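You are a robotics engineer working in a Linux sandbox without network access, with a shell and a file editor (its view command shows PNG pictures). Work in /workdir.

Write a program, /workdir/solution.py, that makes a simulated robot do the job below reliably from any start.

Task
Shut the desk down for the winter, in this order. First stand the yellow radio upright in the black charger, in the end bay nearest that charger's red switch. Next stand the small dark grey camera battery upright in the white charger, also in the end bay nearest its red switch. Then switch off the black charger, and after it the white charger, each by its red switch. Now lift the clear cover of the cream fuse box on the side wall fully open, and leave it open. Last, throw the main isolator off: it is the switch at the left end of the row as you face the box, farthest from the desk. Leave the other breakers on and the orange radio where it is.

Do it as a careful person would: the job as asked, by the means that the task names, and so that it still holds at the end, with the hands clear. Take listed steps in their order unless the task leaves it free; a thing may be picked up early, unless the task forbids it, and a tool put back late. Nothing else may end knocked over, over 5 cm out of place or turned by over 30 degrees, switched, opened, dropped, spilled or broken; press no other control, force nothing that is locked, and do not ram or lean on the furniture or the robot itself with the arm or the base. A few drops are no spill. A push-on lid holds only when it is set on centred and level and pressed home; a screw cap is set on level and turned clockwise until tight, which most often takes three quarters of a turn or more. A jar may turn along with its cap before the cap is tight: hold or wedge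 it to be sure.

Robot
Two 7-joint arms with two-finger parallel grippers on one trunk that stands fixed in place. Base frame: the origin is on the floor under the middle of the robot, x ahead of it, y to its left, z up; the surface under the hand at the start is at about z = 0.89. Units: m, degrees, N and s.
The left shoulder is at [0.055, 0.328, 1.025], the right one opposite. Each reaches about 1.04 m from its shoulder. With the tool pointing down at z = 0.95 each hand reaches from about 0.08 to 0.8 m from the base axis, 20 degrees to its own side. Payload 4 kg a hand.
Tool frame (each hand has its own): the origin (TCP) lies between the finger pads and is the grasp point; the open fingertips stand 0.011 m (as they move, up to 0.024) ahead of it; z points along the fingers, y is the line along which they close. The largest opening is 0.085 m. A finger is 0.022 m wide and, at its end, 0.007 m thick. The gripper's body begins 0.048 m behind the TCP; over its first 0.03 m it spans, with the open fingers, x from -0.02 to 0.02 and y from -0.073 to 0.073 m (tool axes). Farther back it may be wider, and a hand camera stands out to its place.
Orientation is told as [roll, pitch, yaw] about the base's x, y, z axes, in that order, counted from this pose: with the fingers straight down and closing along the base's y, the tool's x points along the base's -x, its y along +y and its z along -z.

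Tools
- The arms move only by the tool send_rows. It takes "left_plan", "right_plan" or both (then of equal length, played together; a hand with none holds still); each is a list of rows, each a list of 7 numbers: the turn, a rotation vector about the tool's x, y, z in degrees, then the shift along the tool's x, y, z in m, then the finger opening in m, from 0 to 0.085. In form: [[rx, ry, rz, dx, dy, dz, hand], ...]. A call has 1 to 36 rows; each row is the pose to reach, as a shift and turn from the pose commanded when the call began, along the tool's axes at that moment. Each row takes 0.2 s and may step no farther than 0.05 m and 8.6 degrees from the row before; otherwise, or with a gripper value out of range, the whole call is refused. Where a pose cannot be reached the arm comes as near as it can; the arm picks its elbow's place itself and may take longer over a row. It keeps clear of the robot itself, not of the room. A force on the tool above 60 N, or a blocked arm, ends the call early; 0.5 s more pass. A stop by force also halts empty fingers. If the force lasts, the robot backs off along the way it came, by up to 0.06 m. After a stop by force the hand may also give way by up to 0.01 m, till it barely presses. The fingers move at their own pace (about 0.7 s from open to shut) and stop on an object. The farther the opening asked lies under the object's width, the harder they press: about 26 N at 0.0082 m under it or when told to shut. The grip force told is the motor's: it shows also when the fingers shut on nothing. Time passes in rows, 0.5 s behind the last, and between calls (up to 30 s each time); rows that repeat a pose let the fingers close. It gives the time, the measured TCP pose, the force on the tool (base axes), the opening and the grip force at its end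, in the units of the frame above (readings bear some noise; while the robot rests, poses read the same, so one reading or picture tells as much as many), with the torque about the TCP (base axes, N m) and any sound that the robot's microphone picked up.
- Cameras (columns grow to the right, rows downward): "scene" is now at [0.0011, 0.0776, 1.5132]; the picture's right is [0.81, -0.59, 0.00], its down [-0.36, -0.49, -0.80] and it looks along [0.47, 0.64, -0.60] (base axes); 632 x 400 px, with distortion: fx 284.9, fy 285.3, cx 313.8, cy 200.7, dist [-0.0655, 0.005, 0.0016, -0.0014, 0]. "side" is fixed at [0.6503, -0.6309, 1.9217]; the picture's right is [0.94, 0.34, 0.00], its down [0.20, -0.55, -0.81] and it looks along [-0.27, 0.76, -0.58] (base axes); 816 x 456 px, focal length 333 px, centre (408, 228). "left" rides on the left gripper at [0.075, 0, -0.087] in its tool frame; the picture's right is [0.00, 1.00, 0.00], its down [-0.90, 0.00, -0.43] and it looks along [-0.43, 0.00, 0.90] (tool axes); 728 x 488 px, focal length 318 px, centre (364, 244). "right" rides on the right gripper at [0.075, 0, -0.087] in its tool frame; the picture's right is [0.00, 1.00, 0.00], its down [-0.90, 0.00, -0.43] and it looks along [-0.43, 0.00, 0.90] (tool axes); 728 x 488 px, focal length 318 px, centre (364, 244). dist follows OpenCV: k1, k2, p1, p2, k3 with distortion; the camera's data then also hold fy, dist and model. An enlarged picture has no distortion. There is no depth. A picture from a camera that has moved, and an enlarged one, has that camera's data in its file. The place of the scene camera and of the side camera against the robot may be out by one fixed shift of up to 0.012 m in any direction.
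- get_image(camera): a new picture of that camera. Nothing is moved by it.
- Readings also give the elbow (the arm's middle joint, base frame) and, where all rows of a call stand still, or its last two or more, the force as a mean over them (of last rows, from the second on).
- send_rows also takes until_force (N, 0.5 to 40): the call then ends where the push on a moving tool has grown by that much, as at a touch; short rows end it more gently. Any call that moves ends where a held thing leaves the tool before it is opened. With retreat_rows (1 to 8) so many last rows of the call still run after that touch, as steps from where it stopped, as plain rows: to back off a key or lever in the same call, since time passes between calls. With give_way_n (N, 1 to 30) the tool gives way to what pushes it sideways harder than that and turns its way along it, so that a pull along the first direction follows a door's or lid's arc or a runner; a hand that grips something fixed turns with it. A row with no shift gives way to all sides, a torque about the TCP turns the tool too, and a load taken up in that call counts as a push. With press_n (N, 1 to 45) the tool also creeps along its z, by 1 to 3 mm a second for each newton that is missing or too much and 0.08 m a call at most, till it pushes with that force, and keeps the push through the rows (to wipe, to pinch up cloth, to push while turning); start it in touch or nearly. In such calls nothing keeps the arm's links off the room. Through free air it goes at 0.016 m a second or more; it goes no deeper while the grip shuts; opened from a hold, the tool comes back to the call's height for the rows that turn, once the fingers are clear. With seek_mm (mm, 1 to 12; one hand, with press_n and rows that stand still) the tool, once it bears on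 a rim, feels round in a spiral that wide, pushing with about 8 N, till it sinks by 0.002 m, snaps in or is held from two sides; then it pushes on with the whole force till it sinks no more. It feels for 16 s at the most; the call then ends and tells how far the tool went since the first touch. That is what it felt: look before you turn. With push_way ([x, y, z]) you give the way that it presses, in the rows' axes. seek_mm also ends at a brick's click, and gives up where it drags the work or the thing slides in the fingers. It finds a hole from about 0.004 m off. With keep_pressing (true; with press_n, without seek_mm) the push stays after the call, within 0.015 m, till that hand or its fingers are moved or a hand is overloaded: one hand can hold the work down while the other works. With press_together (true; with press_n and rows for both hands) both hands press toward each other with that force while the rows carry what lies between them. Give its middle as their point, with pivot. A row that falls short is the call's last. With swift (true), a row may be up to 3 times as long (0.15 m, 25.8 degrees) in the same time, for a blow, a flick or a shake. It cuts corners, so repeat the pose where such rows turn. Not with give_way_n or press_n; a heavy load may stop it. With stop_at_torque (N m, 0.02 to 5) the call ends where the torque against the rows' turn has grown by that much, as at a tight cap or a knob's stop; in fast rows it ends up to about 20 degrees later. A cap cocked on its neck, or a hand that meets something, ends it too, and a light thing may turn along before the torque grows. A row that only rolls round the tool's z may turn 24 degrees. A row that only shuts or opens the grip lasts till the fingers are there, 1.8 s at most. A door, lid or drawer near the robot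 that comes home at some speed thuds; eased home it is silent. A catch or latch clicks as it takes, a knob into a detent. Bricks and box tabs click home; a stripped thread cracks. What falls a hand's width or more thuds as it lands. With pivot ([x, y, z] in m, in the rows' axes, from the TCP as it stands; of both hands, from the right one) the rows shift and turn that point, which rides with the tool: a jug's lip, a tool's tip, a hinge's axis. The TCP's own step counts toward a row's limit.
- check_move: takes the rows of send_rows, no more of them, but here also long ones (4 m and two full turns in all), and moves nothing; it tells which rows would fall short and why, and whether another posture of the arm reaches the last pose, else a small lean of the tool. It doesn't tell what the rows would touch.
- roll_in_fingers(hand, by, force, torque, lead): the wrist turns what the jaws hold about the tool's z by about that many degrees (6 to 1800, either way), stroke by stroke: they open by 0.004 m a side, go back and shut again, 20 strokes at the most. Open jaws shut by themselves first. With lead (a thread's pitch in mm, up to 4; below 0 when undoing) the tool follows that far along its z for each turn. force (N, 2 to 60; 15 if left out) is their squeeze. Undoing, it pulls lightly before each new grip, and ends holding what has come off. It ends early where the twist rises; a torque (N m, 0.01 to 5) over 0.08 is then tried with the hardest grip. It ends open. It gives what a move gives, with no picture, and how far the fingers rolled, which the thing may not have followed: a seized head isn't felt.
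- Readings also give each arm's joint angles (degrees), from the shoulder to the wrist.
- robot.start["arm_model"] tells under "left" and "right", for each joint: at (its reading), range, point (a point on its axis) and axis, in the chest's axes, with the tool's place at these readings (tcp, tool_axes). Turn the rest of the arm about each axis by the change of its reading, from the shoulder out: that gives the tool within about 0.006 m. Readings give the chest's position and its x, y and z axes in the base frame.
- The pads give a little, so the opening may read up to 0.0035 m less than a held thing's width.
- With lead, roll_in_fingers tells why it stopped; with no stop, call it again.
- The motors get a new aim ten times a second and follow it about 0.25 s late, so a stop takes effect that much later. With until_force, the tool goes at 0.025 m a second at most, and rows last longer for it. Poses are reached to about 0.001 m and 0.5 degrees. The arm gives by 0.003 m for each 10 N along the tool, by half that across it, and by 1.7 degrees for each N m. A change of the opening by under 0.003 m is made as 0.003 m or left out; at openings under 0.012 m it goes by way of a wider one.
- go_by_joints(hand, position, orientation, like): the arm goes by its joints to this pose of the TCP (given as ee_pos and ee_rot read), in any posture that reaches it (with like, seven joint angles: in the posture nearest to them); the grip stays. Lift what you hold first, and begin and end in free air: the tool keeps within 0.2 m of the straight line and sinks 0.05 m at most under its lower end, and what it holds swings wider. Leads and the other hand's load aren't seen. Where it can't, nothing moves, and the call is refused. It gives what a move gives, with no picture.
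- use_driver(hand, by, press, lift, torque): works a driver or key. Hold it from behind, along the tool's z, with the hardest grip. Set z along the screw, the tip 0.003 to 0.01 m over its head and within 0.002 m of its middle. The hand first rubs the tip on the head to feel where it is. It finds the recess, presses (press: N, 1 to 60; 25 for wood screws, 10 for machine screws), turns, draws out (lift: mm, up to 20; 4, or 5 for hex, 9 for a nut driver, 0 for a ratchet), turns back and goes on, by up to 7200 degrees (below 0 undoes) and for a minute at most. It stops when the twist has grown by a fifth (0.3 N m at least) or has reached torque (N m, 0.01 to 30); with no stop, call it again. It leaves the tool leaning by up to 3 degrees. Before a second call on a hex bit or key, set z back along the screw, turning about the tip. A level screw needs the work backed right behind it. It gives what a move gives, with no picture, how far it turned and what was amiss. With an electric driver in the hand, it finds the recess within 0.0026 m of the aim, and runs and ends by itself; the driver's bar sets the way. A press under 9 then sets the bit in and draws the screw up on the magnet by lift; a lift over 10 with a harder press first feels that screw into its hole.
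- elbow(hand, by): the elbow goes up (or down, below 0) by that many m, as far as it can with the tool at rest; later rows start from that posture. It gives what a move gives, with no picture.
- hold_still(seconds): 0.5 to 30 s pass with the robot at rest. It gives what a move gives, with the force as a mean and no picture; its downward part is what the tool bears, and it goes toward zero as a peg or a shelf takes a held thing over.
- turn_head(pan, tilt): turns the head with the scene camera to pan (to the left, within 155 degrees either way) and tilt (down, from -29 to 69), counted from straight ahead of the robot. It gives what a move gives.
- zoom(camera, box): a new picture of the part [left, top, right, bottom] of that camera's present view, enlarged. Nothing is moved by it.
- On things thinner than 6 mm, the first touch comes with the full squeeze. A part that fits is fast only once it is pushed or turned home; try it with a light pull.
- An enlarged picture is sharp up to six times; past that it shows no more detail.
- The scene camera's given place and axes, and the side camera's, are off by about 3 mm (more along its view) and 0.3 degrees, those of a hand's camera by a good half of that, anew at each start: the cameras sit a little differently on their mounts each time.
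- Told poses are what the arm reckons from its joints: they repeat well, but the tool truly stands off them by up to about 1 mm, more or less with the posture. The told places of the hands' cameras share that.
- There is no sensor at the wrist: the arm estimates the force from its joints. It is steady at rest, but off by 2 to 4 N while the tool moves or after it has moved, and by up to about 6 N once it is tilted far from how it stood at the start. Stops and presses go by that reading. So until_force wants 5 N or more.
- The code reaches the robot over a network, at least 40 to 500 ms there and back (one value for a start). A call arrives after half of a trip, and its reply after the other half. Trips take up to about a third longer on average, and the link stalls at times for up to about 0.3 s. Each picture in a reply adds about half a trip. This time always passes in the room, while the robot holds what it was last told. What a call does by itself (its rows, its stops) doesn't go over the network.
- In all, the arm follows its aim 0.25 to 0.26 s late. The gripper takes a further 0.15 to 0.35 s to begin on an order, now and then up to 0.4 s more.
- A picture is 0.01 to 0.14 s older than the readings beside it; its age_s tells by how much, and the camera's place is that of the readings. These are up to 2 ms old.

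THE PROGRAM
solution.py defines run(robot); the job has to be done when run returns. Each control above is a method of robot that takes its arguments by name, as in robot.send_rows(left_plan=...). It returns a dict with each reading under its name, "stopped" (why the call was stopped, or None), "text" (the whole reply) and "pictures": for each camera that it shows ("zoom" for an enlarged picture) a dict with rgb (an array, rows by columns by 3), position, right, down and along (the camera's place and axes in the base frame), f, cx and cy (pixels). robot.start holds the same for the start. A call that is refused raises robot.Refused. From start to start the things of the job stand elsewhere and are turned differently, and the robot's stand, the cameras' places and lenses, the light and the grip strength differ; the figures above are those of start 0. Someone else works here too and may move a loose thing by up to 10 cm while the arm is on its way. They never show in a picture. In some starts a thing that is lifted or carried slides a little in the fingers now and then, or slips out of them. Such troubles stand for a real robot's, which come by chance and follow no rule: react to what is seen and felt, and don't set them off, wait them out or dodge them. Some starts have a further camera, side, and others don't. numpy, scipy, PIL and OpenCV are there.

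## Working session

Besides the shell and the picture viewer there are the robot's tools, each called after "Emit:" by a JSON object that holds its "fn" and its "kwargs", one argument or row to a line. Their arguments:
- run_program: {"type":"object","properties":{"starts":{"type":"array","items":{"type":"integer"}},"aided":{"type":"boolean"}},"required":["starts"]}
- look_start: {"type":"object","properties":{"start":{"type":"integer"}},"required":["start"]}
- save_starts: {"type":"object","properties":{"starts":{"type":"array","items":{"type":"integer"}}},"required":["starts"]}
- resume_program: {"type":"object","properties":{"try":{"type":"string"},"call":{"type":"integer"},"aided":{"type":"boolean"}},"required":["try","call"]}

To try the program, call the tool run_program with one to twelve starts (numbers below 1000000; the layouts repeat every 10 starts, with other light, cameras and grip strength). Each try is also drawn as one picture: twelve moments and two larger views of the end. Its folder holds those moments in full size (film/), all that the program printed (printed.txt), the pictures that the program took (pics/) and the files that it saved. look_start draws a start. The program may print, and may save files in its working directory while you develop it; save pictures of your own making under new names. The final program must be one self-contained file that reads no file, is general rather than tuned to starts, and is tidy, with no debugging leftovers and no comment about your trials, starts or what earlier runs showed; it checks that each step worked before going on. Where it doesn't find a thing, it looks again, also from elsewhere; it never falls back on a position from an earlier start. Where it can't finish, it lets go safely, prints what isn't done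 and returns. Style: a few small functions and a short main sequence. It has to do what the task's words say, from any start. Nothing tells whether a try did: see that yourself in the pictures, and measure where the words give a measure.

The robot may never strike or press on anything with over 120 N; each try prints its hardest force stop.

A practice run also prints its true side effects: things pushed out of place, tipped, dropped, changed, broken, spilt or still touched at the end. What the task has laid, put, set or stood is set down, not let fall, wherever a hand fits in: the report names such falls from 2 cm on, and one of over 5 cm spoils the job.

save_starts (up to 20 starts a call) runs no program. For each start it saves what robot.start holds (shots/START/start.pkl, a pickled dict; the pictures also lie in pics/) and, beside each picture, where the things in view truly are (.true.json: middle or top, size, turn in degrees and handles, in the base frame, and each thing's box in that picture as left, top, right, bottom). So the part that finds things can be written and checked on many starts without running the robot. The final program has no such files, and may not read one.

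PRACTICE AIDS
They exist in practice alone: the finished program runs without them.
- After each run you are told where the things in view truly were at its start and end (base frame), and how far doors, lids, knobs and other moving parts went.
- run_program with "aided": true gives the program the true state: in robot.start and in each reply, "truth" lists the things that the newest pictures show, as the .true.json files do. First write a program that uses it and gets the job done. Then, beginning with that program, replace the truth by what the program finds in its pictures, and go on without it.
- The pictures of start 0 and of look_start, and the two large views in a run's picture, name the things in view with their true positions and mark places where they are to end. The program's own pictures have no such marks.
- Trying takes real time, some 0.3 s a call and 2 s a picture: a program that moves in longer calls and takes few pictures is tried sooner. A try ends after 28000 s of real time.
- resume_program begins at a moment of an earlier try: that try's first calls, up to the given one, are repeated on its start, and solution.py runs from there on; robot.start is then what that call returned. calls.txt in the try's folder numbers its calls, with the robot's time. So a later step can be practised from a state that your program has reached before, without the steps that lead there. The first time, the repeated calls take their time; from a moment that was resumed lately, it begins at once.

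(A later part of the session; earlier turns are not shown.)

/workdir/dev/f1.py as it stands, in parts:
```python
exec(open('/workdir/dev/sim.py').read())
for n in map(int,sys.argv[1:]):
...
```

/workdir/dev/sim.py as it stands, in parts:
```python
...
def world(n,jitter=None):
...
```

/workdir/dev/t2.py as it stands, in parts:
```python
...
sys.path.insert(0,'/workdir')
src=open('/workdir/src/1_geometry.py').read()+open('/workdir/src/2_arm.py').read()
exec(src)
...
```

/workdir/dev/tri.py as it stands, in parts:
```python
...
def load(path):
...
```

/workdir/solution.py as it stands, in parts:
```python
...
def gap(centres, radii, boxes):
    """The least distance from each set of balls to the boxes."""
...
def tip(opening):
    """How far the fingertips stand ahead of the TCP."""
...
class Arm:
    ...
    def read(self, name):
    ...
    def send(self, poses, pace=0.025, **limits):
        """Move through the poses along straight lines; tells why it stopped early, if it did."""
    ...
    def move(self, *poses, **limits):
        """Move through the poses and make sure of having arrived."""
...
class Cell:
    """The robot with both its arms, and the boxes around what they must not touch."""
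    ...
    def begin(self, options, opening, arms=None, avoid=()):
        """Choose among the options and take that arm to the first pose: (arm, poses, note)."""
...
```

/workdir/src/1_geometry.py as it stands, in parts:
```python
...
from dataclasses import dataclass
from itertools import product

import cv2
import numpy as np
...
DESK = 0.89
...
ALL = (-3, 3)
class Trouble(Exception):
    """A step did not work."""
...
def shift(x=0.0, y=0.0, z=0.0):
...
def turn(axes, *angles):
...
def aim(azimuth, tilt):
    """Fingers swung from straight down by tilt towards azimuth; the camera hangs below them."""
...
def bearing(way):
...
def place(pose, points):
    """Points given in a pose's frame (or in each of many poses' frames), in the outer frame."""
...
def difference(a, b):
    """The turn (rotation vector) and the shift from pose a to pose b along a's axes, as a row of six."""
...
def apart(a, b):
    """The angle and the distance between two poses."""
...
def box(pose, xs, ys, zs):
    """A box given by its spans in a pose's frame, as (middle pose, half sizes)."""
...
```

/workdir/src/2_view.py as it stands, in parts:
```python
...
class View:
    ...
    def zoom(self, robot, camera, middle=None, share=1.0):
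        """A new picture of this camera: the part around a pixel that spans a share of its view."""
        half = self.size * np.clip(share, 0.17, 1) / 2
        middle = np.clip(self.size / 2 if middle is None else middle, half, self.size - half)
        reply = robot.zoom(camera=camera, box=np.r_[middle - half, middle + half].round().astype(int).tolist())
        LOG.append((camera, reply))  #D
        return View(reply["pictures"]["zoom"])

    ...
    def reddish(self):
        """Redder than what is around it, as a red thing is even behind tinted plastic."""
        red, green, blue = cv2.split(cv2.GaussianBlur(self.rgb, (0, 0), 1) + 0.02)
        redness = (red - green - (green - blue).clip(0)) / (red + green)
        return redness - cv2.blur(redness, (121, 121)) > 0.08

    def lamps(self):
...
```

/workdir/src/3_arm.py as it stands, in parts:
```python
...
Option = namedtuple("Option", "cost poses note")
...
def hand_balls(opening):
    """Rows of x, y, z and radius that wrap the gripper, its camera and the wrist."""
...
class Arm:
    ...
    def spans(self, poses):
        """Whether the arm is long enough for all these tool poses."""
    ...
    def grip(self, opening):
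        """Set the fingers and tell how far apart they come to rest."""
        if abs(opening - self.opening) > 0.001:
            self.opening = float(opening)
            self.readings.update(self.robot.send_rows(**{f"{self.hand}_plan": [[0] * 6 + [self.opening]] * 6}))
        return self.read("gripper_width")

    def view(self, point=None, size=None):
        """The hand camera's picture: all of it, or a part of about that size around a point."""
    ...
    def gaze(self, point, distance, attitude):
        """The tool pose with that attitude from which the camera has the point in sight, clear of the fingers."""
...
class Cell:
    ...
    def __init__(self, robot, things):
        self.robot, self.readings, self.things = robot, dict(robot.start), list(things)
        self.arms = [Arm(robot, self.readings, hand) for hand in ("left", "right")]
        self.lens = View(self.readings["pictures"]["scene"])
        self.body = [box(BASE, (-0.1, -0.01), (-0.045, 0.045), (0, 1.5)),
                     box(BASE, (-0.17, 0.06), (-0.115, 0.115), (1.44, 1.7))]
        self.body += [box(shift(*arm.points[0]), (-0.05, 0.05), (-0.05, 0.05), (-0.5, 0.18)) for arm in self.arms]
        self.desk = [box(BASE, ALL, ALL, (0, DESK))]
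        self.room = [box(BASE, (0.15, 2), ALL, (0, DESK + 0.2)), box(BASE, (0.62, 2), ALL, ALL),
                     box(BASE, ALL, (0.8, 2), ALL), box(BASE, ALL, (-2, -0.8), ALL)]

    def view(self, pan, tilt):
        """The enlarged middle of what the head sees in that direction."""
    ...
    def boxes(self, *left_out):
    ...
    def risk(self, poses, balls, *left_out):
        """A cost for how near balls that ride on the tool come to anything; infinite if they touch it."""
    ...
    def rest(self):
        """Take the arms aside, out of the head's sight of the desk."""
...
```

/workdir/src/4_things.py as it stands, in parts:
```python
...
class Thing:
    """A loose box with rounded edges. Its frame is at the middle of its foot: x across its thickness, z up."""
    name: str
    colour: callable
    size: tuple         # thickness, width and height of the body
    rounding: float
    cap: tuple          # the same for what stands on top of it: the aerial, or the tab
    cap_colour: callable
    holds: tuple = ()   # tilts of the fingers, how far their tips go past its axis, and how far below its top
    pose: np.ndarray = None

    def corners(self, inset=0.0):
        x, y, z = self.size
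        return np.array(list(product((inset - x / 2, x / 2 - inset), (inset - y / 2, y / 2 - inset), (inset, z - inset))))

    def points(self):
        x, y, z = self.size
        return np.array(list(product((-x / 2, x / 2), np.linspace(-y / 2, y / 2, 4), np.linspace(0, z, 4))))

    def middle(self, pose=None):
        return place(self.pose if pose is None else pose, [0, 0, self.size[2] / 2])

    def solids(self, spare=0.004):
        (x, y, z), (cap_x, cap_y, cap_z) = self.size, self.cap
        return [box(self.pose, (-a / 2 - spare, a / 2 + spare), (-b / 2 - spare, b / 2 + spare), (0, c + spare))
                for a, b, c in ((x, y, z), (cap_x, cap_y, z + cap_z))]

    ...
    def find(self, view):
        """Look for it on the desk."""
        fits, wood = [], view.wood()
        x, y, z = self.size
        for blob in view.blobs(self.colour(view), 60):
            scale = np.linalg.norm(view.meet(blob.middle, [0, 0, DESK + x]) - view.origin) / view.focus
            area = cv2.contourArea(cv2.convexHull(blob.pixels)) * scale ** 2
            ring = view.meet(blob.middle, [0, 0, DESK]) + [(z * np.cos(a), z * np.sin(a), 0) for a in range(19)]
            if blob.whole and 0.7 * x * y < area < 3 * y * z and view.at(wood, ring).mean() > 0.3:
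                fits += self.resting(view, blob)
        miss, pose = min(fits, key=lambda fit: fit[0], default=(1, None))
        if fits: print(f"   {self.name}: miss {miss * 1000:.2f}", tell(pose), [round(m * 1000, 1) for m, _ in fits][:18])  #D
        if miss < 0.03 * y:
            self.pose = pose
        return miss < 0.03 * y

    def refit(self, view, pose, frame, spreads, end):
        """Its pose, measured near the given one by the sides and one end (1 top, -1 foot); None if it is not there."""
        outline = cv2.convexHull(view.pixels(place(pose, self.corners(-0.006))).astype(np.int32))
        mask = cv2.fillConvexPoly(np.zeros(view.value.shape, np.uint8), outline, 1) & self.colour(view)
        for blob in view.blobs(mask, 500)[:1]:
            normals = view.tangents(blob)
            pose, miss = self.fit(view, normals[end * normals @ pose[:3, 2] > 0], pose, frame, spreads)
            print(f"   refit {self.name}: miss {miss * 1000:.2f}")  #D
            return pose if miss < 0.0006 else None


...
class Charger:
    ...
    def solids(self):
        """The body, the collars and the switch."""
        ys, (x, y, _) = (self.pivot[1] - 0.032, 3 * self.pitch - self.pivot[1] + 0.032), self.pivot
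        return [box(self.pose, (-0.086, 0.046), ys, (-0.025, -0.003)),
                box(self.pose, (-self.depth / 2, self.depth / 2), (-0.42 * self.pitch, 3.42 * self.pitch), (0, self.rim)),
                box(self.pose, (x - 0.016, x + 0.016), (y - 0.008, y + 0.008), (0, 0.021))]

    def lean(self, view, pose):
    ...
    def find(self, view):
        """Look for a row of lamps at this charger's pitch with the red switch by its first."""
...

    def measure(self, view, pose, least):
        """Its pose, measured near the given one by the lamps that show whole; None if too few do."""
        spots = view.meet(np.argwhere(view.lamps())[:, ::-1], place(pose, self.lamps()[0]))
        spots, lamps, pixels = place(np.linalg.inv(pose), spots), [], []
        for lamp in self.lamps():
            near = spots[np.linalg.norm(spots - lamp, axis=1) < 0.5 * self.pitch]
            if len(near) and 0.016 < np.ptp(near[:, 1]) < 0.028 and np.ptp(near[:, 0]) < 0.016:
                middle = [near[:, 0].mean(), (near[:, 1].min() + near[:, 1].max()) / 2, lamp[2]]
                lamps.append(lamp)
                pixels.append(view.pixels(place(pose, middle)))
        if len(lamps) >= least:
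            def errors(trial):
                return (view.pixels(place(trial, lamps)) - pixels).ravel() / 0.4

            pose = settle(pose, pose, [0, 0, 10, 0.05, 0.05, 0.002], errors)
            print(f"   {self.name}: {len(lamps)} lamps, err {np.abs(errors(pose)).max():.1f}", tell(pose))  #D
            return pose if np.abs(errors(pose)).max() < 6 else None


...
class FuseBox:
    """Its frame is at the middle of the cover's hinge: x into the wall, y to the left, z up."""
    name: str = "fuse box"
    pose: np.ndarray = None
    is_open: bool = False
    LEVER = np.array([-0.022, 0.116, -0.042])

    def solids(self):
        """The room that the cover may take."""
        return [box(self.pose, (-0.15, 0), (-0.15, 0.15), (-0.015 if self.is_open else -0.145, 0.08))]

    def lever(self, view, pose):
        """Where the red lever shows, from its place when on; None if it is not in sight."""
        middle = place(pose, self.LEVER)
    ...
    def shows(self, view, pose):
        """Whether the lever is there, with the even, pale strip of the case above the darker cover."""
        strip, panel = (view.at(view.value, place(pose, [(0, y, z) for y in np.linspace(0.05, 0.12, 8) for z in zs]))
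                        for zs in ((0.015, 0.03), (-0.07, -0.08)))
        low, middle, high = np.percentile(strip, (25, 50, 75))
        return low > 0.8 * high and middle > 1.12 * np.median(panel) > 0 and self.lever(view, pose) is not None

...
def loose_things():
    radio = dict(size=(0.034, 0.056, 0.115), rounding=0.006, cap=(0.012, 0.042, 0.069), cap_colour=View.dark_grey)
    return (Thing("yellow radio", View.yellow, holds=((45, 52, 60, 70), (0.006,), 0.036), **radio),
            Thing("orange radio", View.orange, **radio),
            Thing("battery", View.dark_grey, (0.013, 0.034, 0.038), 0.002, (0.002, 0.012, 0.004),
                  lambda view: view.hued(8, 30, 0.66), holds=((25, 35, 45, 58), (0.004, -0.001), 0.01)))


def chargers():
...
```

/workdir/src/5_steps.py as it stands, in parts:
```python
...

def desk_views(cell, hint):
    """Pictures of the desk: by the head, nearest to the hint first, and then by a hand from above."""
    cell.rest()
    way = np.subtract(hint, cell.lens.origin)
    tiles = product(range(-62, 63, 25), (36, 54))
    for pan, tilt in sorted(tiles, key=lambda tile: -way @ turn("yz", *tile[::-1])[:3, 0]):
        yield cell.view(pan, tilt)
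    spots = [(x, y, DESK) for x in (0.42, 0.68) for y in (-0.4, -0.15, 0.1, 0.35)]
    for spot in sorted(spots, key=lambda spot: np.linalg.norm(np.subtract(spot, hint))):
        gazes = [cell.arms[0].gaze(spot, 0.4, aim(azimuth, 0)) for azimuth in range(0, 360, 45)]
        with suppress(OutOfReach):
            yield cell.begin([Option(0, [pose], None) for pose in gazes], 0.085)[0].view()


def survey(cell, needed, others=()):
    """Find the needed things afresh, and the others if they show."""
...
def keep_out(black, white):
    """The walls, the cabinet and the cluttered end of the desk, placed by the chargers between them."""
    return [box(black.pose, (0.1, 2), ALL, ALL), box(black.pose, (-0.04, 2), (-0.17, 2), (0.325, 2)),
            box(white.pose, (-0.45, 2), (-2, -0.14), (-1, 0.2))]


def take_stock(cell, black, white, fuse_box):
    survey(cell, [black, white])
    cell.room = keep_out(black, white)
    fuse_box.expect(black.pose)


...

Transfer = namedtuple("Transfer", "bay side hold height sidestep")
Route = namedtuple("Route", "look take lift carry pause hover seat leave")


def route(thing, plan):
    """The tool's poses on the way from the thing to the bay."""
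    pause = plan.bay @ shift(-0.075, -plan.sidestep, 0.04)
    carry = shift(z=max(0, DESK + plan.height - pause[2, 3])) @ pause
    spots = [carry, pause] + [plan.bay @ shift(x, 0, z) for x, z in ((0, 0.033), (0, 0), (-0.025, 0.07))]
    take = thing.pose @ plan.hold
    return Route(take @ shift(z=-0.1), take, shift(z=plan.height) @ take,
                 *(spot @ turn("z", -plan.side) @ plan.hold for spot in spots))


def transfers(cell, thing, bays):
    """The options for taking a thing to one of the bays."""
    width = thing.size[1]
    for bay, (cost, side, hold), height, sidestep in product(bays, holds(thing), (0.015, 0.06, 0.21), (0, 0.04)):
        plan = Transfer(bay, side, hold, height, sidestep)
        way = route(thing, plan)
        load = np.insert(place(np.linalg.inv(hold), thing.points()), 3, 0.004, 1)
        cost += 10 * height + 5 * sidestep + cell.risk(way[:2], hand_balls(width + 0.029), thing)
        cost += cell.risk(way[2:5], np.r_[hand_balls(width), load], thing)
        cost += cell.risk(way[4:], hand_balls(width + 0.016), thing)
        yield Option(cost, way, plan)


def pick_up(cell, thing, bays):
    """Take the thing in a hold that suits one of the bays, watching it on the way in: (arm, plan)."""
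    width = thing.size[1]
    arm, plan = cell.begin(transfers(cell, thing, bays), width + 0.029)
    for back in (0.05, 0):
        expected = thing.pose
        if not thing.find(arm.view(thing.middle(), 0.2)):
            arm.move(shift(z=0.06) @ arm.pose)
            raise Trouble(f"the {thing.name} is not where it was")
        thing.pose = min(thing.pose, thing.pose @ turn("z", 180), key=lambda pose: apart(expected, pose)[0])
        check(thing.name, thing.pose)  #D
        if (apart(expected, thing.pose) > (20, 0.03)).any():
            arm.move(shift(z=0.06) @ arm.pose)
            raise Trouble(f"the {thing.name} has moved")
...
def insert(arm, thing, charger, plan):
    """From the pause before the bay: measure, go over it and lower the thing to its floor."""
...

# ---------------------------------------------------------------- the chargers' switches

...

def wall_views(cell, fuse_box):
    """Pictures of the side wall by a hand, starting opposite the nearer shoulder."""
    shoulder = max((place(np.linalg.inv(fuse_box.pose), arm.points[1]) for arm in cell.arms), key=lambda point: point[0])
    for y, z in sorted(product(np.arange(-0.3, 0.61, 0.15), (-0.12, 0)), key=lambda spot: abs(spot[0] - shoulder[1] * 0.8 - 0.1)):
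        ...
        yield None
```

View /workdir/v/a.png

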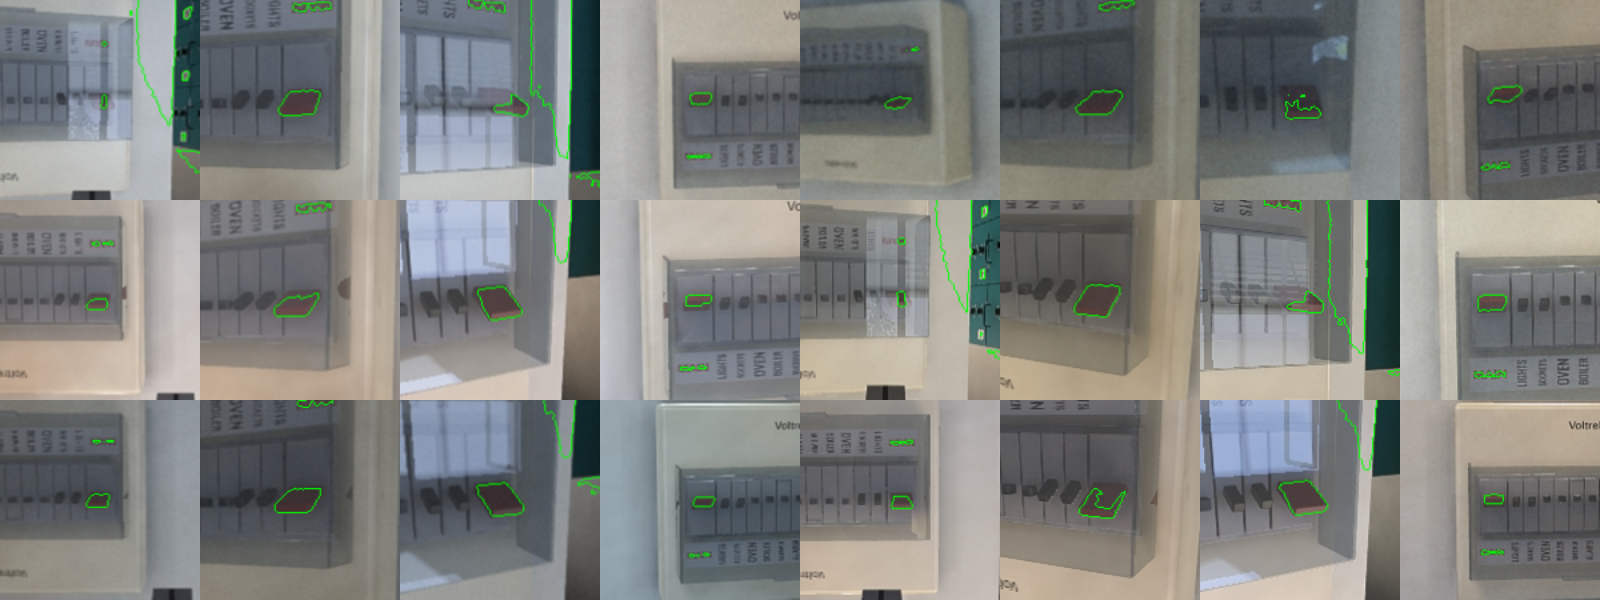

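```bash
cd /workdir; python3 - <<'EOF'
p='/workdir/src/2_view.py'; s=open(p).read()
s=s.replace('''        redness = (red - green - (green - blue).clip(0)) / (red + green)
        return redness - cv2.blur(redness, (121, 121)) > 0.08
''','''        redness = (128 + 120 * (red - green) / (red + green)).astype(np.uint8)
        return (redness > cv2.medianBlur(redness, 101) + 9.0) & (red - green > 1.5 * (green - blue))
''')
open(p,'w').write(s)
p='/workdir/src/4_things.py'; s=open(p).read()
s=s.replace("[-0.022, 0.116, -0.042]","[-0.024, 0.116, -0.041]")
s=s.replace("return low > 0.8 * high and middle > 1.12 * np.median(panel) > 0 and self.lever(view, pose) is not None",
"""cased = self.is_open or (low > 0.7 * high and middle > 1.1 * np.median(panel) > 0)
        return cased and self.lever(view, pose) is not None""")
s=s.replace('''    pose: np.ndarray = None
    FLOOR = DESK + 0.025
''','''    pose: np.ndarray = None
    load: Thing = None
    FLOOR = DESK + 0.025
''')
s=s.replace('''        """The body, the collars and the switch."""
        ys, (x, y, _) = (self.pivot[1] - 0.032, 3 * self.pitch - self.pivot[1] + 0.032), self.pivot
        return [box(self.pose, (-0.086, 0.046), ys, (-0.025, -0.003)),
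                box(self.pose, (-self.depth / 2, self.depth / 2), (-0.42 * self.pitch, 3.42 * self.pitch), (0, self.rim)),
                box(self.pose, (x - 0.016, x + 0.016), (y - 0.008, y + 0.008), (0, 0.021))]
''','''        """The body, the collars, the switch and what stands in the bay."""
        x, y, _ = self.pivot
        return [box(self.pose, (-0.086, 0.046), (y - 0.032, 3 * self.pitch - y + 0.032), (-0.025, -0.003)),
                box(self.pose, (-self.depth / 2, self.depth / 2), (-0.42 * self.pitch, 3.42 * self.pitch), (0, self.rim)),
                box(self.pose, (x - 0.016, x + 0.016), (y - 0.008, y + 0.008), (0, 0.021)),
                *(self.load.solids(self.pose) if self.load else ())]
''')
s=s.replace('''    def solids(self, spare=0.004):
        (x, y, z), (cap_x, cap_y, cap_z) = self.size, self.cap
        return [box(self.pose, (''','''    def solids(self, pose=None, spare=0.004):
        (x, y, z), (cap_x, cap_y, cap_z) = self.size, self.cap
        return [box(self.pose if pose is None else pose, (''')
s=s.replace('''    def measure(self, view, pose, least):''','''    def refit(self, view):
        """Measure it afresh from close by."""
        pose = self.measure(view, self.pose, 2)
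        if pose is not None:
            self.pose = pose
        elif not self.find(view):
            raise Trouble(f"the {self.name} is not where it was")

    def holds(self, view, thing):
        """Whether the thing shows upright on the floor of the end bay."""
        pose = thing.refit(view, self.pose, self.pose, [3, 3, 3, 0.003, 0.003, 0.01], 1)
        if pose is not None: print("   holds", difference(self.pose, pose).round(4))  #D
        return pose is not None and apart(self.pose, pose)[1] < self.rim / 2

    def measure(self, view, pose, least):''')
s=s.replace("rounding=0.006","rounding=0.008")
s=s.replace("""        if miss < 0.03 * y:
            self.pose = pose
        return miss < 0.03 * y
""","""        if miss < 0.045 * y:
            self.pose = pose
        return miss < 0.045 * y
""")
s=s.replace("return pose if miss < 0.0006 else None","return pose if miss < 0.001 else None")
open(p,'w').write(s)

p='/workdir/src/5_steps.py'; s=open(p).read()
s=s[:s.index('def wall_views')]
s=s.replace('''def desk_views(cell, hint):''','''def hand_views(cell, sights, distance):
    """Pictures by a hand, one for each (point, attitudes to choose from) that is within reach."""
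    for point, attitudes in sights:
        gazes = [Option(0.2 * k, [cell.arms[0].gaze(point, distance, one)], None) for k, one in enumerate(attitudes)]
        with suppress(OutOfReach):
            arm, _ = cell.begin(gazes, 0.085)
            yield arm.view()


def desk_views(cell, hint):''')
s=s.replace('''    spots = [(x, y, DESK) for x in (0.42, 0.68) for y in (-0.4, -0.15, 0.1, 0.35)]
    for spot in sorted(spots, key=lambda spot: np.linalg.norm(np.subtract(spot, hint))):
        gazes = [cell.arms[0].gaze(spot, 0.4, aim(azimuth, 0)) for azimuth in range(0, 360, 45)]
        with suppress(OutOfReach):
            yield cell.begin([Option(0, [pose], None) for pose in gazes], 0.085)[0].view()
''','''    spots = sorted(product((0.4, 0.65), (-0.4, -0.15, 0.1, 0.35), (DESK,)), key=lambda spot: dist(spot, hint))
    yield from hand_views(cell, [(spot, [aim(azimuth, 0) for azimuth in range(0, 360, 45)]) for spot in spots], 0.4)
''')
s=s.replace('''            box(white.pose, (-0.45, 2), (-2, -0.14), (-1, 0.2))]


def take_stock(cell, black, white, fuse_box):
    survey(cell, [black, white])
    cell.room = keep_out(black, white)
    fuse_box.expect(black.pose)
''','''            box(black.pose, (-0.85, 2), (0.36, 2), ALL), box(white.pose, (-0.45, 2), (-2, -0.14), (-1, 0.2))]


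def take_stock(cell, black, white):
    survey(cell, [black, white])
    cell.room, cell.side_wall = keep_out(black, white), black.pose @ shift(y=0.4) @ turn("z", 90)
''')
s+='''def wall_sights(cell):
    """Spots along the side wall, starting opposite the robot."""
    spots = place(cell.side_wall, list(product((0,), np.arange(0.3, 1, 0.15), (0.42, 0.58))))
    facing = turn("z", bearing(cell.side_wall[:3, 0]))
    attitudes = [facing @ aim(azimuth, tilt) for azimuth in (-20, -35, 0) for tilt in (75, 90, 60)]
    return [(spot, attitudes) for spot in sorted(spots, key=lambda spot: dist(spot, (0, 0, 1.45)))]


def locate(cell, fuse_box):
    """Find the fuse box, and measure it from close by."""
    if fuse_box.pose is None and not fuse_box.find(hand_views(cell, wall_sights(cell), 0.34), cell.side_wall):
        raise Trouble("the fuse box is nowhere to be seen")
    check(fuse_box.name, fuse_box.pose)  #D
    lever, facing = place(fuse_box.pose, fuse_box.LEVER), turn("z", bearing(cell.side_wall[:3, 0]))
    ways = ((-20, 105), (-25, 70), (0, 105), (-40, 90), (0, 70), (20, 105))
    if not fuse_box.find(hand_views(cell, [(lever, [facing @ aim(*way)]) for way in ways], 0.3), cell.side_wall):
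        fuse_box.pose = None
        raise Trouble("the fuse box is not where it seemed")
    check(fuse_box.name, fuse_box.pose)  #D


def hook(fuse_box, attitude, angle):
    """The pose in which the shut fingertips bear the cover's lower edge at that angle."""
    risen = min(1, angle / 60)
    edge = place(turn("y", angle), [-0.023 - 0.02 * risen, 0, -0.126 + 0.009 * risen])
    return fuse_box.pose @ shift(*edge) @ attitude @ shift(0.011, 0, -tip(0))


def lifts(fuse_box):
    for azimuth, tilt in product((0, -20, 20, -40), (110, 100, 120)):
        arc = [hook(fuse_box, aim(azimuth, tilt), angle) for angle in (0, 50, 105)]
        under = shift(z=-0.035) @ arc[0]
        poses = [shift(z=-0.01) @ under @ shift(z=-0.07), under, *arc]
        yield Option(abs(azimuth) / 30 + abs(tilt - 110) / 20, poses, (aim(azimuth, tilt), poses))


def open_cover(cell, fuse_box):
    locate(cell, fuse_box)
    arm, (attitude, poses) = cell.begin(lifts(fuse_box), 0)
    arm.move(*poses[1:3], pace=0.01, until_force=15)
    arm.move(*(hook(fuse_box, attitude, angle) for angle in range(10, 90, 10)), until_force=20)
    stopped = arm.send([hook(fuse_box, attitude, angle) for angle in (90, 100, 108)], pace=0.003, until_force=8)
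    short = apart(arm.pose, hook(fuse_box, attitude, 100))[1]
    print(f"   cover {bool(stopped)} {short:.4f}", arm.read("contact_force")); check("cover")  #D
    arm.move(shift(z=-0.06) @ arm.pose @ shift(z=-0.05))
    if not stopped or short > 0.014:
        raise Trouble("the cover did not come to its stop")
    fuse_box.is_open = True


def thrust(fuse_box, attitude):
    """The way of the shut fingers: look, come in over the lever, press it down and draw back."""
    spots = ((-0.12, 0), (-0.04, 0.016), (0.002, 0.016), (0.002, -0.016))
    frame = fuse_box.pose @ shift(*fuse_box.LEVER)
    return [frame @ shift(x, 0.001, z) @ attitude @ shift(-0.011, 0, -tip(0)) for x, z in spots]


def throw_isolator(cell, fuse_box):
    locate(cell, fuse_box)
    attitudes = [(abs(azimuth) / 10 + abs(tilt - 100) / 10, aim(azimuth, tilt))
                 for azimuth, tilt in product((0, -15, 15), (100, 90))]
    arm, attitude = cell.begin([Option(cost, thrust(fuse_box, one), one) for cost, one in attitudes], 0)
    look, before, over, down = thrust(fuse_box, attitude)
    for _ in range(3):
        offset = fuse_box.lever(arm.view(), fuse_box.pose)
        print("   lever", offset); check("breaker")  #D
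        if offset is None:
            raise Trouble("the isolator is not in sight")
        if offset[2] < -0.007:
            return
        arm.move(before)
        if not arm.send([over], pace=0.005, until_force=8):
            arm.send([down], pace=0.003, until_force=15)
        arm.move(arm.pose @ shift(z=-0.04), look)
    raise Trouble("the isolator stays on")


# ---------------------------------------------------------------- the job

def attempt(cell, step, *things):
    """Try a step a few times; tells whether it worked."""
    for _ in range(5):
        try:
            step(cell, *things)
            return True
        except (Trouble, cell.robot.Refused) as trouble:
            print(f"Trouble: {trouble}.")
    return False


def run(robot):
    (yellow, orange, battery), (black, white), fuse_box = loose_things(), chargers(), FuseBox()
    cell = Cell(robot, [yellow, orange, battery, black, white, fuse_box])
    watch(cell)  #D
    steps = [("find the chargers", take_stock, black, white),
             ("stand the yellow radio in the black charger", dock, yellow, black),
             ("stand the battery in the white charger", dock, battery, white),
             ("switch off the black charger", switch_off, black),
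             ("switch off the white charger", switch_off, white),
             ("open the fuse box", open_cover, fuse_box),
             ("throw the main isolator off", throw_isolator, fuse_box)]
    while steps and attempt(cell, *steps[0][1:]):
        print(f"Done: {steps.pop(0)[0]}.")
    for words, *_ in steps:
        print(f"Not done: {words}.")
    finish()  #D
'''
open(p,'w').write(s)
p='/workdir/src/1_geometry.py'; s=open(p).read()
s=s.replace('from itertools import product\n','from itertools import product\nfrom math import dist\n')
open(p,'w').write(s)
EOF
cat > src/debug.py <<'EOF'


import builtins, pickle, time
LOG, STATE = [], {}
def print(*a, **k):
    """all to log.txt, only the main lines to the console"""
    text = ' '.join(str(x) for x in a)
    if STATE.get('cell'):
        with open('log.txt', 'a') as f: f.write(f"{STATE['cell'].readings.get('clock', 0):6.1f} {text}\n")
        if text.startswith(('Trouble', 'Not done')): builtins.print(text[:150])
    else: builtins.print(text, **k)
def tell(pose):
    return f"[{pose[0,3]:.4f} {pose[1,3]:.4f} {pose[2,3]:.4f}] yaw {bearing(pose[:3,1]):.1f} tilt {np.degrees(np.arccos(pose[2,2].clip(-1,1))):.1f}"
def watch(cell):
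    STATE['cell'] = cell; STATE['t'] = time.time(); open('log.txt', 'w').close()
NAMES = {'yellow radio': 'beach radio', 'battery': 'camera battery', 'black charger': 'radio charger switch', 'white charger': 'camera battery charger switch',
         'fuse box': 'fuse box main breaker', 'cover': 'fuse box cover', 'breaker': 'fuse box main breaker'}
def check(name, pose=None):
    """compare with the truth (aided only)"""
    cell = STATE.get('cell')
    if cell is None or 'truth' not in cell.robot.start: return
    truth = [t for t in cell.robot.get_image(camera=STATE['camera']).get('truth', []) if t['name'] == NAMES[name]]
    if not truth: return print(f"      ? {name} not in view")
    if pose is None: return print(f"      = {name} now {truth[0].get('now')}")
    if 'pivot' in truth[0]:
        t = truth[0]; local = {'black charger': (-0.064, -0.023, -0.003), 'white charger': (-0.064, -0.011, -0.003), 'fuse box': (-0.006, 0.116, -0.051)}[name]
        err = (place(pose, local) - t['pivot']) @ pose[:3, :3] * 1000
        yaw = (bearing(pose[:3, 1]) - bearing(t['axis']) + 90) % 180 - 90
        return print(f"      = {name} err {err.round(1)} yaw {yaw:.1f} now {t['now']}")
    t = min(truth, key=lambda t: dist(t['centre'], pose[:3, 3]))
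    mid = place(pose, [0, 0, 0.092 if 'radio' in name else 0.021])
    err = (mid - t['centre']) @ pose[:3, :3] * 1000
    print(f"      = {name} err {err.round(1)} yaw {(bearing(pose[:3, 1]) - t['yaw'] + 90) % 180 - 90:.1f} tilt {np.degrees(np.arccos(pose[2,2].clip(-1,1))):.1f}/{t.get('tilt')} foot {t['foot_top_z'][0]}")
def finish():
    print(f"end real {time.time() - STATE['t']:.0f}")
EOF
sed -i 's/        LOG.append((camera, reply))  #D/        STATE["camera"] = camera  #D/' src/2_view.py
cat > build.sh <<'EOF'
#!/bin/bash
# build.sh        -> debug build;  build.sh final -> clean build;  build.sh x.py -> debug build + x.py
cd /workdir/src
if [ "$1" = final ]; then cat [0-9]_*.py | grep -v '#D$' > ../solution.py; else cat [0-9]_*.py debug.py "$@" > ../solution.py; fi
python3 -m py_compile ../solution.py
EOF
./build.sh; python3 dev/t8.py; python3 dev/f1.py 1 9 | paste -sd' ' | sed 's/== /\n== /g; s/   plan/\n  plan/g; s/  */ /g' 
```

```text
30 False False 12 | 30 [-0.   0.5  1.2] True 14 | 30 [-0.   7.9  4.1] True 12 | 30 [ 0.  -1.2  0.8] True 7 | 
     1 2 [-8.6  2.7  3. ]
31 [ 0.  -4.9  4.1] True 8 | 31 [-0.   0.3  1.3] True 7 | 31 [ 0.  -0.5  4. ] True 7 | 31 [-0.  -5.7  5.6] True 1 | 
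     0 2 [-4.2 -1.3  3.6]
     1 2 [-0.4 -0.1  2.6]
32 [ 0.  -3.   4.4] True 12 | 32 [-0.  -3.   3.8] True 8 | 32 [ 0.  -2.2  0.6] False 7 | 32 [-0.   2.  -0.6] True 4 | 
34 False False 9 | 34 [ 0.  -4.4  2. ] True 7 | 34 [-0.   5.4  2.5] True 10 | 34 [-0.   6.8 -2.6] True 4 | 
     1 2 [-8.3 -0.1  1.5]
35 [ 0.  -1.3 -0.1] True 18 | 35 [-0.  -0.5 -0.4] True 10 | 35 [ 0.  -1.1 -1.8] False 8 | 35 [ 0.  -4.1 -2.9] True 6 | 
38 [-0.   1.3  3.8] True 13 | 38 [ 0.  -0.3  6.5] True 7 | 38 [-0.   1.6 -2.5] False 8 | 38 [-0.   7.2  0.7] True 6 | 
     0 1 [-4.5  1.5  4.6]

== 1 yel [0.2832 0.4743 0.8900] yaw 29.0 tilt 0.0 bat [0.3659 0.3321 0.8900] yaw -42.0 tilt 0.0 ora [0.4780 0.5200 0.8900] yaw 0.0 tilt 0.0 yellow radio it is out of reach 16 0.2s 
 plan right e1 cost 7.2 own 3.8/3.3 of 48 battery side 180 tilt 25 h 0.06 0.3 1.7sTraceback (most recent call last):
  File "/workdir/dev/f1.py", line 15, in <module>
    arm,way,q,o=cell.choose(list(flicks(cell,ch)),cell.arms,()); print('     ',ch.name,'az',round(bearing(o.note[:3,2])),'tilt',round(np.degrees(np.arccos(-o.note[2,2]))),f'{time.time()-t:.1f}s')
                                 ^^^^^^
NameError: name 'flicks' is not defined
```

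```bash
cd /workdir; sed -i 's/flicks/strokes/' dev/f1.py; cat > dev/f2.py <<'EOF'
exec(open('/workdir/dev/sim.py').read())
cell,yel,ora,bat,black,white,R=world(1)
ora.pose=R@shift(.478,.52,.89)@turn('z',-185)
arm=cell.arms[1]
for o in transfers(cell,yel,[black.pose]):
    p=o.note; w=o.poses; width=.056
    if p.height==0.06:
        load = np.insert(place(np.linalg.inv(p.hold), yel.points()), 3, 0.004, 1)
        print(p.side,round(np.degrees(np.arccos(-p.hold[2,2]))),p.sidestep,f'{o.cost:.1f}',[round(cell.risk(w[a:b],bl,yel),1) for a,b,bl in((0,2,hand_balls(.085)),(2,5,np.r_[hand_balls(width),load]),(4,9,hand_balls(.072)))],np.linalg.norm(place(np.array(w), [0, 0, -0.3095]) - arm.points[1], axis=1).round(3))
EOF
python3 dev/f2.py
```

```text
   plan left e0 cost 1.7 own 0.0/0.0 of 8
   plan right e0 cost 2.3 own 0.0/0.0 of 8
0 45 0 inf [np.float64(0.1), inf, np.float64(1.2)] [0.911 0.84  0.855 0.728 0.728 0.767 0.757 0.765]
0 45 0.04 inf [np.float64(0.1), inf, np.float64(0.3)] [0.911 0.84  0.855 0.697 0.697 0.767 0.757 0.765]
0 52 0 inf [np.float64(0.6), inf, inf] [0.929 0.855 0.867 0.705 0.705 0.743 0.734 0.74 ]
0 52 0.04 inf [np.float64(0.6), inf, np.float64(1.0)] [0.929 0.855 0.867 0.673 0.673 0.743 0.734 0.74 ]
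0 60 0 inf [inf, inf, inf] [0.946 0.869 0.879 0.682 0.682 0.719 0.712 0.715]
0 60 0.04 inf [inf, inf, np.float64(2.5)] [0.946 0.869 0.879 0.649 0.649 0.719 0.712 0.715]
0 70 0 inf [inf, inf, inf] [0.964 0.884 0.889 0.66  0.66  0.695 0.691 0.69 ]
0 70 0.04 inf [inf, inf, inf] [0.964 0.884 0.889 0.625 0.625 0.695 0.691 0.69 ]
180 45 0 inf [np.float64(0.3), inf, np.float64(1.2)] [0.586 0.579 0.6   0.728 0.728 0.767 0.757 0.765]
180 45 0.04 2.5 [np.float64(0.3), np.float64(1.1), np.float64(0.3)] [0.586 0.579 0.6   0.697 0.697 0.767 0.757 0.765]
180 52 0 inf [np.float64(1.1), inf, inf] [0.565 0.562 0.581 0.705 0.705 0.743 0.734 0.74 ]
180 52 0.04 4.4 [np.float64(1.1), np.float64(1.1), np.float64(1.0)] [0.565 0.562 0.581 0.673 0.673 0.743 0.734 0.74 ]
180 60 0 inf [inf, inf, inf] [0.545 0.547 0.562 0.682 0.682 0.719 0.712 0.715]
180 60 0.04 inf [inf, np.float64(1.1), np.float64(2.5)] [0.545 0.547 0.562 0.649 0.649 0.719 0.712 0.715]
180 70 0 inf [inf, inf, inf] [0.528 0.533 0.543 0.66  0.66  0.695 0.691 0.69 ]
180 70 0.04 inf [inf, np.float64(1.1), inf] [0.528 0.533 0.543 0.625 0.625 0.695 0.691 0.69 ]
```

```bash
cd /workdir; python3 - <<'EOF'
p='/workdir/src/5_steps.py'; s=open(p).read()
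i=s.index('Transfer = namedtuple'); j=s.index("# ---------------------------------------------------------------- the chargers' switches")
s=s[:i]+'''Transfer = namedtuple("Transfer", "bay side hold height sidestep")
Route = namedtuple("Route", "look take lift carry pause hover seat leave")


def route(start, plan):
    """The tool's poses on the way from the thing to the bay."""
    pause = plan.bay @ shift(-0.075, -plan.sidestep, 0.04)
    carry = shift(z=max(0, DESK + plan.height - pause[2, 3])) @ pause
    spots = [carry, pause] + [plan.bay @ shift(x, 0, z) for x, z in ((0, 0.033), (0, 0), (-0.02, 0.07))]
    take = start @ plan.hold
    return Route(take @ shift(z=-0.1), take, shift(z=plan.height) @ take,
                 *(spot @ turn("z", -plan.side) @ plan.hold for spot in spots))


def transfers(cell, thing, start, bays):
    """The options for taking a thing from the start pose to one of the bays."""
    width = thing.size[1]
    for bay, (cost, side, hold), height, sidestep in product(bays, holds(thing), (0.015, 0.06, 0.21), (0, 0.04)):
        plan = Transfer(bay, side, hold, height, sidestep)
        way = route(start, plan)
        if any(arm.spans(way) for arm in cell.arms):
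            load = np.insert(place(np.linalg.inv(hold), thing.points()), 3, 0.004, 1)
            cost += 10 * height + 5 * sidestep + cell.risk(way[:2], hand_balls(width + 0.029), thing)
            cost += cell.risk(way[2:5], np.r_[hand_balls(width), load], thing)
            cost += cell.risk(way[4:], hand_balls(width + 0.016), thing)
            yield Option(cost, way, plan)


def waysides(cell, thing, bay):
    """The free spots on the desk from which the thing can best be taken to the bay."""
    spots = [bay @ shift(x, y, DESK - bay[2, 3]) @ turn("z", azimuth)
             for x, y, azimuth in product((-0.18, -0.27, -0.36), (-0.2, -0.1, 0, 0.1), (0, 40))]
    spots = [spot for spot in spots if gap(place(spot, thing.points()), 0, cell.boxes(thing)) > 0.03]
    costs = [min([np.inf] + [one.cost for one in transfers(cell, thing, spot, [bay])]) for spot in spots]
    return [spots[k] for k in np.argsort(costs)[:6] if costs[k] < np.inf]


def pick_up(cell, thing, bays):
    """Take the thing in a hold that suits one of the bays, watching it on the way in: (arm, plan)."""
    width = thing.size[1]
    arm, plan = cell.begin(transfers(cell, thing, thing.pose, bays), width + 0.029)
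    for back in (0.05, 0):
        expected = thing.pose
        found = thing.find(arm.view(thing.middle(), 0.22))
        thing.pose = min(thing.pose, thing.pose @ turn("z", 180), key=lambda pose: apart(expected, pose)[0])
        check(thing.name, thing.pose)  #D
        if not found or (apart(expected, thing.pose) > (20, 0.03)).any():
            arm.move(shift(z=0.06) @ arm.pose)
            raise Trouble(f"the {thing.name} is not where it was")
        take = thing.pose @ plan.hold
        arm.move(take @ shift(z=-back - 0.03), take @ shift(z=-back), pace=0.015)
    arm.grip(width - 0.012)
    return arm, plan


def check_grip(arm, thing):
    if not arm.holds(thing.size[1]):
        raise Trouble(f"the {thing.name} is not in the fingers")


def seen_hold(arm, thing, hold):
    """The tool's pose in the held thing's frame, as the hand's camera shows it."""
    check_grip(arm, thing)
    pose = arm.pose @ np.linalg.inv(hold)
    view = arm.view(thing.middle(pose), thing.size[2] + 0.05)
    check(thing.name, pose)  #D
    pose = thing.refit(view, pose, arm.pose, [0, 4, 0, 0.004, 0.003, 0.004], -1)
    if pose is None:
        raise Trouble(f"the {thing.name} has slipped in the fingers")
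    check(thing.name, pose)  #D
    return np.linalg.inv(pose) @ arm.pose


def lower(arm, seat, depth):
    """Lower the held thing until something bears it; tells how far above the seat the tool is then."""
    arm.send([shift(z=-depth) @ seat], pace=0.003, until_force=7)
    return arm.pose[2, 3] - seat[2, 3]


def insert(arm, thing, plan, charger):
    """From the pause before the bay: measure, go over it and lower the thing to its floor."""
    hold = plan.hold
    for nudge in (0, 0.002, -0.002, 0.004):
        hold = seen_hold(arm, thing, hold)
        charger.refit(arm.view())
        check(charger.name, charger.pose)  #D
        pause, seat = arm.pose, charger.pose @ shift(nudge) @ turn("z", -plan.side) @ hold
        arm.move(shift(z=charger.rim + 0.01) @ seat, pace=0.015)
        height = lower(arm, seat, 0.008)
        print(f"   seated {height * 1000:.1f} F {arm.read('contact_force')}")  #D
        check_grip(arm, thing)
        if height < charger.rim / 2:
            return
        arm.move(shift(z=0.02) @ arm.pose, pause)
    raise Trouble(f"the {thing.name} does not go into its bay")


def set_down(arm, thing, plan):
    """From the pause before a spot on the desk: stand the thing there."""
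    seat = plan.bay @ turn("z", -plan.side) @ seen_hold(arm, thing, plan.hold)
    arm.move(shift(z=0.02) @ seat)
    lower(arm, seat, 0.012)


def put_back(arm, way):
    """Return what is held to where it was taken."""
    if apart(arm.pose, way.take)[1] > 0.02:
        arm.send([shift(z=max(0, way.carry[2, 3] - arm.pose[2, 3])) @ arm.pose, way.lift], until_force=20)
    lower(arm, way.take, 0.012)


def transfer(cell, thing, bays, put, *where):
    """Carry the thing to one of the bays and put it there, or else put it back; then let go."""
    arm, plan = pick_up(cell, thing, bays)
    way = route(thing.pose, plan)
    try:
        check_grip(arm, thing)
        arm.move(way.lift, way.carry, way.pause)
        put(arm, thing, plan, *where)
        thing.pose = plan.bay
    except Trouble:
        if arm.holds(thing.size[1]):
            put_back(arm, way)
        raise
    finally:
        arm.grip(thing.size[1] + 0.016)
        arm.send([shift(z=0.06) @ arm.pose @ shift(z=-0.025)], pace=0.015)
    return arm


def dock(cell, thing, charger):
    others = [other for other in cell.things if isinstance(other, Thing) and other is not thing]
    survey(cell, [thing], others)
    try:
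        arm = transfer(cell, thing, [charger.pose], insert, charger)
    except OutOfReach:
        transfer(cell, thing, waysides(cell, thing, charger.pose), set_down)
        arm = transfer(cell, thing, [charger.pose], insert, charger)
    check(thing.name, charger.pose)  #D
    if not charger.holds(arm.view(), thing):
        raise Trouble(f"the {thing.name} does not stand in its bay")
    cell.things.remove(thing)
    charger.load = thing


'''+s[j:]
open(p,'w').write(s)
p='/workdir/src/3_arm.py'; s=open(p).read()
s=s.replace('''        """Set the fingers and tell how far apart they come to rest."""
''','')
s=s.replace('''        return self.read("gripper_width")
''','''
    def holds(self, width):
        return abs(self.read("gripper_width") - width) < 0.005
''')
s=s.replace('''        self.desk = [''','''        self.side_wall = None
        self.desk = [''')
open(p,'w').write(s)
EOF
./build.sh; cat > dev/f3.py <<'EOF'
exec(open('/workdir/dev/sim.py').read())
cell,yel,ora,bat,black,white,R=world(1)
ora.pose=R@shift(.478,.52,.89)@turn('z',-185)
t=time.time(); W=waysides(cell,yel,black.pose); print([tell(np.linalg.inv(R)@w) for w in W],time.time()-t)
arm,plan=cell.begin(transfers(cell,yel,yel.pose,W),.085); print(tell(np.linalg.inv(R)@plan.bay),time.time()-t)
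arm.move(*route(yel.pose,plan)); yel.pose=plan.bay
arm,plan=cell.begin(transfers(cell,yel,yel.pose,[black.pose]),.085); print(time.time()-t,plan.height,plan.sidestep,np.degrees(np.arccos(-plan.hold[2,2])))
EOF
python3 dev/f3.py
```

```text
   plan left e0 cost 1.7 own 0.0/0.0 of 8
   plan right e0 cost 2.3 own 0.0/0.0 of 8
['[0.3380 0.2430 0.8900] yaw 130.0 tilt 0.0', '[0.3380 0.4430 0.8900] yaw 130.0 tilt 0.0', '[0.5180 0.2430 0.8900] yaw 130.0 tilt 0.0', '[0.3380 0.2430 0.8900] yaw 90.0 tilt 0.0', '[0.4280 0.2430 0.8900] yaw 130.0 tilt 0.0', '[0.4280 0.2430 0.8900] yaw 90.0 tilt 0.0'] 0.3495492935180664
   plan right e1 cost 4.6 own 2.2/0.5 of 60
[0.3380 0.4430 0.8900] yaw 130.0 tilt 0.0 1.7975459098815918
   plan right e0 cost 7.7 own 5.0/5.0 of 6
2.757713794708252 0.015 0.04 60.00000000000001
```

Emit:
{"fn": "run_program", "kwargs": {
  "starts": [40],
  "aided": true
}}

```text
start 40: the program ran to its end; ended at 326 s after 158 calls; force stops 0; side effects: none; picture: runs/012_start40/film.png
truly, at the start (base frame, m): beach radio middle [0.435, 0.308, 0.982], turned -131.0 degrees; radio charger slot four top [0.698, 0.443, 0.915], turned -90.0 degrees; camera battery middle [0.278, 0.19, 0.911], turned 109.0 degrees; camera battery charger slot four top [0.698, 0.077, 0.915], turned -90.0 degrees; radio charger switch middle [0.639, 0.42, 0.922], turned to 50.0 degrees (shut 0.0, open 50.0); camera battery charger switch middle [0.639, 0.066, 0.922], turned to 50.0 degrees (shut 0.0, open 50.0); fuse box cover middle [0.1, 0.825, 1.407], turned to -0.0 degrees (shut 0.0, open 100.0); fuse box main breaker middle [-0.016, 0.841, 1.431], turned to 28.0 degrees (shut -28.0, open 28.0); rubber stamp middle [0.388, -0.25, 0.929], turned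 -90.0 degrees; small pot for sun cream middle [0.488, -0.38, 0.923], turned 61.0 degrees; beach radio middle [0.478, 0.52, 0.982], turned -95.0 degrees; lantern crank middle [0.628, -0.194, 1.061], turned to 0.0 degrees (shut 0.0, open 360.0); brass token middle [0.412, -0.52, 0.895], turned -91.0 degrees; brass token middle [0.449, -0.52, 0.895], turned -88.0 degrees; lantern switch middle [0.543, -0.185, 0.911], turned to -0.0 degrees (shut 0.0, open 50.0); brass token middle [0.485, -0.52, 0.895], turned -94.0 degrees
truly, at the end (base frame, m): beach radio middle [0.7, 0.443, 1.007], turned -89.0 degrees; radio charger slot four top [0.698, 0.443, 0.915], turned -90.0 degrees; camera battery middle [0.584, 0.086, 0.911], turned 85.0 degrees; camera battery charger slot four top [0.698, 0.077, 0.915], turned -90.0 degrees; radio charger switch middle [0.639, 0.42, 0.922], turned to 50.0 degrees (shut 0.0, open 50.0); camera battery charger switch middle [0.639, 0.066, 0.922], turned to 50.0 degrees (shut 0.0, open 50.0); fuse box cover middle [0.1, 0.825, 1.407], turned to -0.0 degrees (shut 0.0, open 100.0); camera battery charger middle [0.678, 0.17, 0.911], turned -90.0 degrees; camera battery charger plug middle [0.838, 0.1, 1.03], turned -90.0 degrees; camera battery charger cord middle [0.803, 0.118, 0.922]; wind-up lantern middle [0.628, -0.15, 0.962], turned -90.0 degrees; lantern crank middle [0.628, -0.194, 1.061], turned to 0.0 degrees (shut 0.0, open 360.0); lantern switch middle [0.543, -0.185, 0.911], turned to -0.0 degrees (shut 0.0, open 50.0); lesson card middle [0.348, -0.03, 0.89], turned -86.0 degrees; bands drawer of the desk middle [0.467, -0.05, 0.743], slid to 0.0 (shut 0.0, open 0.42); brass token middle [0.413, -0.592, 0.895], turned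 -88.0 degrees
truly, parts that move: radio charger switch turns from 0 (shut) to 50 (open) degrees: 50 at the start, 50 to 50 on the way, 50 at the end; camera battery charger switch turns from 0 (shut) to 50 (open) degrees: 50 at the start, 50 to 50 on the way, 50 at the end; fuse box cover turns from 0 (shut) to 100 (open) degrees: -0 at the start, -0 to -0 on the way, -0 at the end; fuse box main breaker turns from -28 (shut) to 28 (open) degrees: 28 at the start, 28 to 28 on the way, 28 at the end; lantern crank turns from 0 (shut) to 360 (open) degrees: 0 at the start, 0 to 0 on the way, 0 at the end; lantern switch turns from 0 (shut) to 50 (open) degrees: -0 at the start, -0 to -0 on the way, -0 at the end; fuse box sockets breaker turns from -28 (shut) to 28 (open) degrees: 28 at the start, 28 to 28 on the way, 28 at the end; fuse box lights breaker turns from -28 (shut) to 28 (open) degrees: 28 at the start, 28 to 28 on the way, 28 at the end
Trouble: the battery has slipped in the fingers.
Trouble: the battery has slipped in the fingers.
Trouble: the battery has slipped in the fingers.
Trouble: the battery has slipped in the fingers.
Trouble: stopped in row 16 (left hand): the held thing left the tool; the commanded pose is now the measured one.
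Not done: stand the battery in the white charger.
Not done: switch off the black charger.
Not done: switch off the white charger.
Not done: open the fuse box.
Not done: throw the main isolator off.
```

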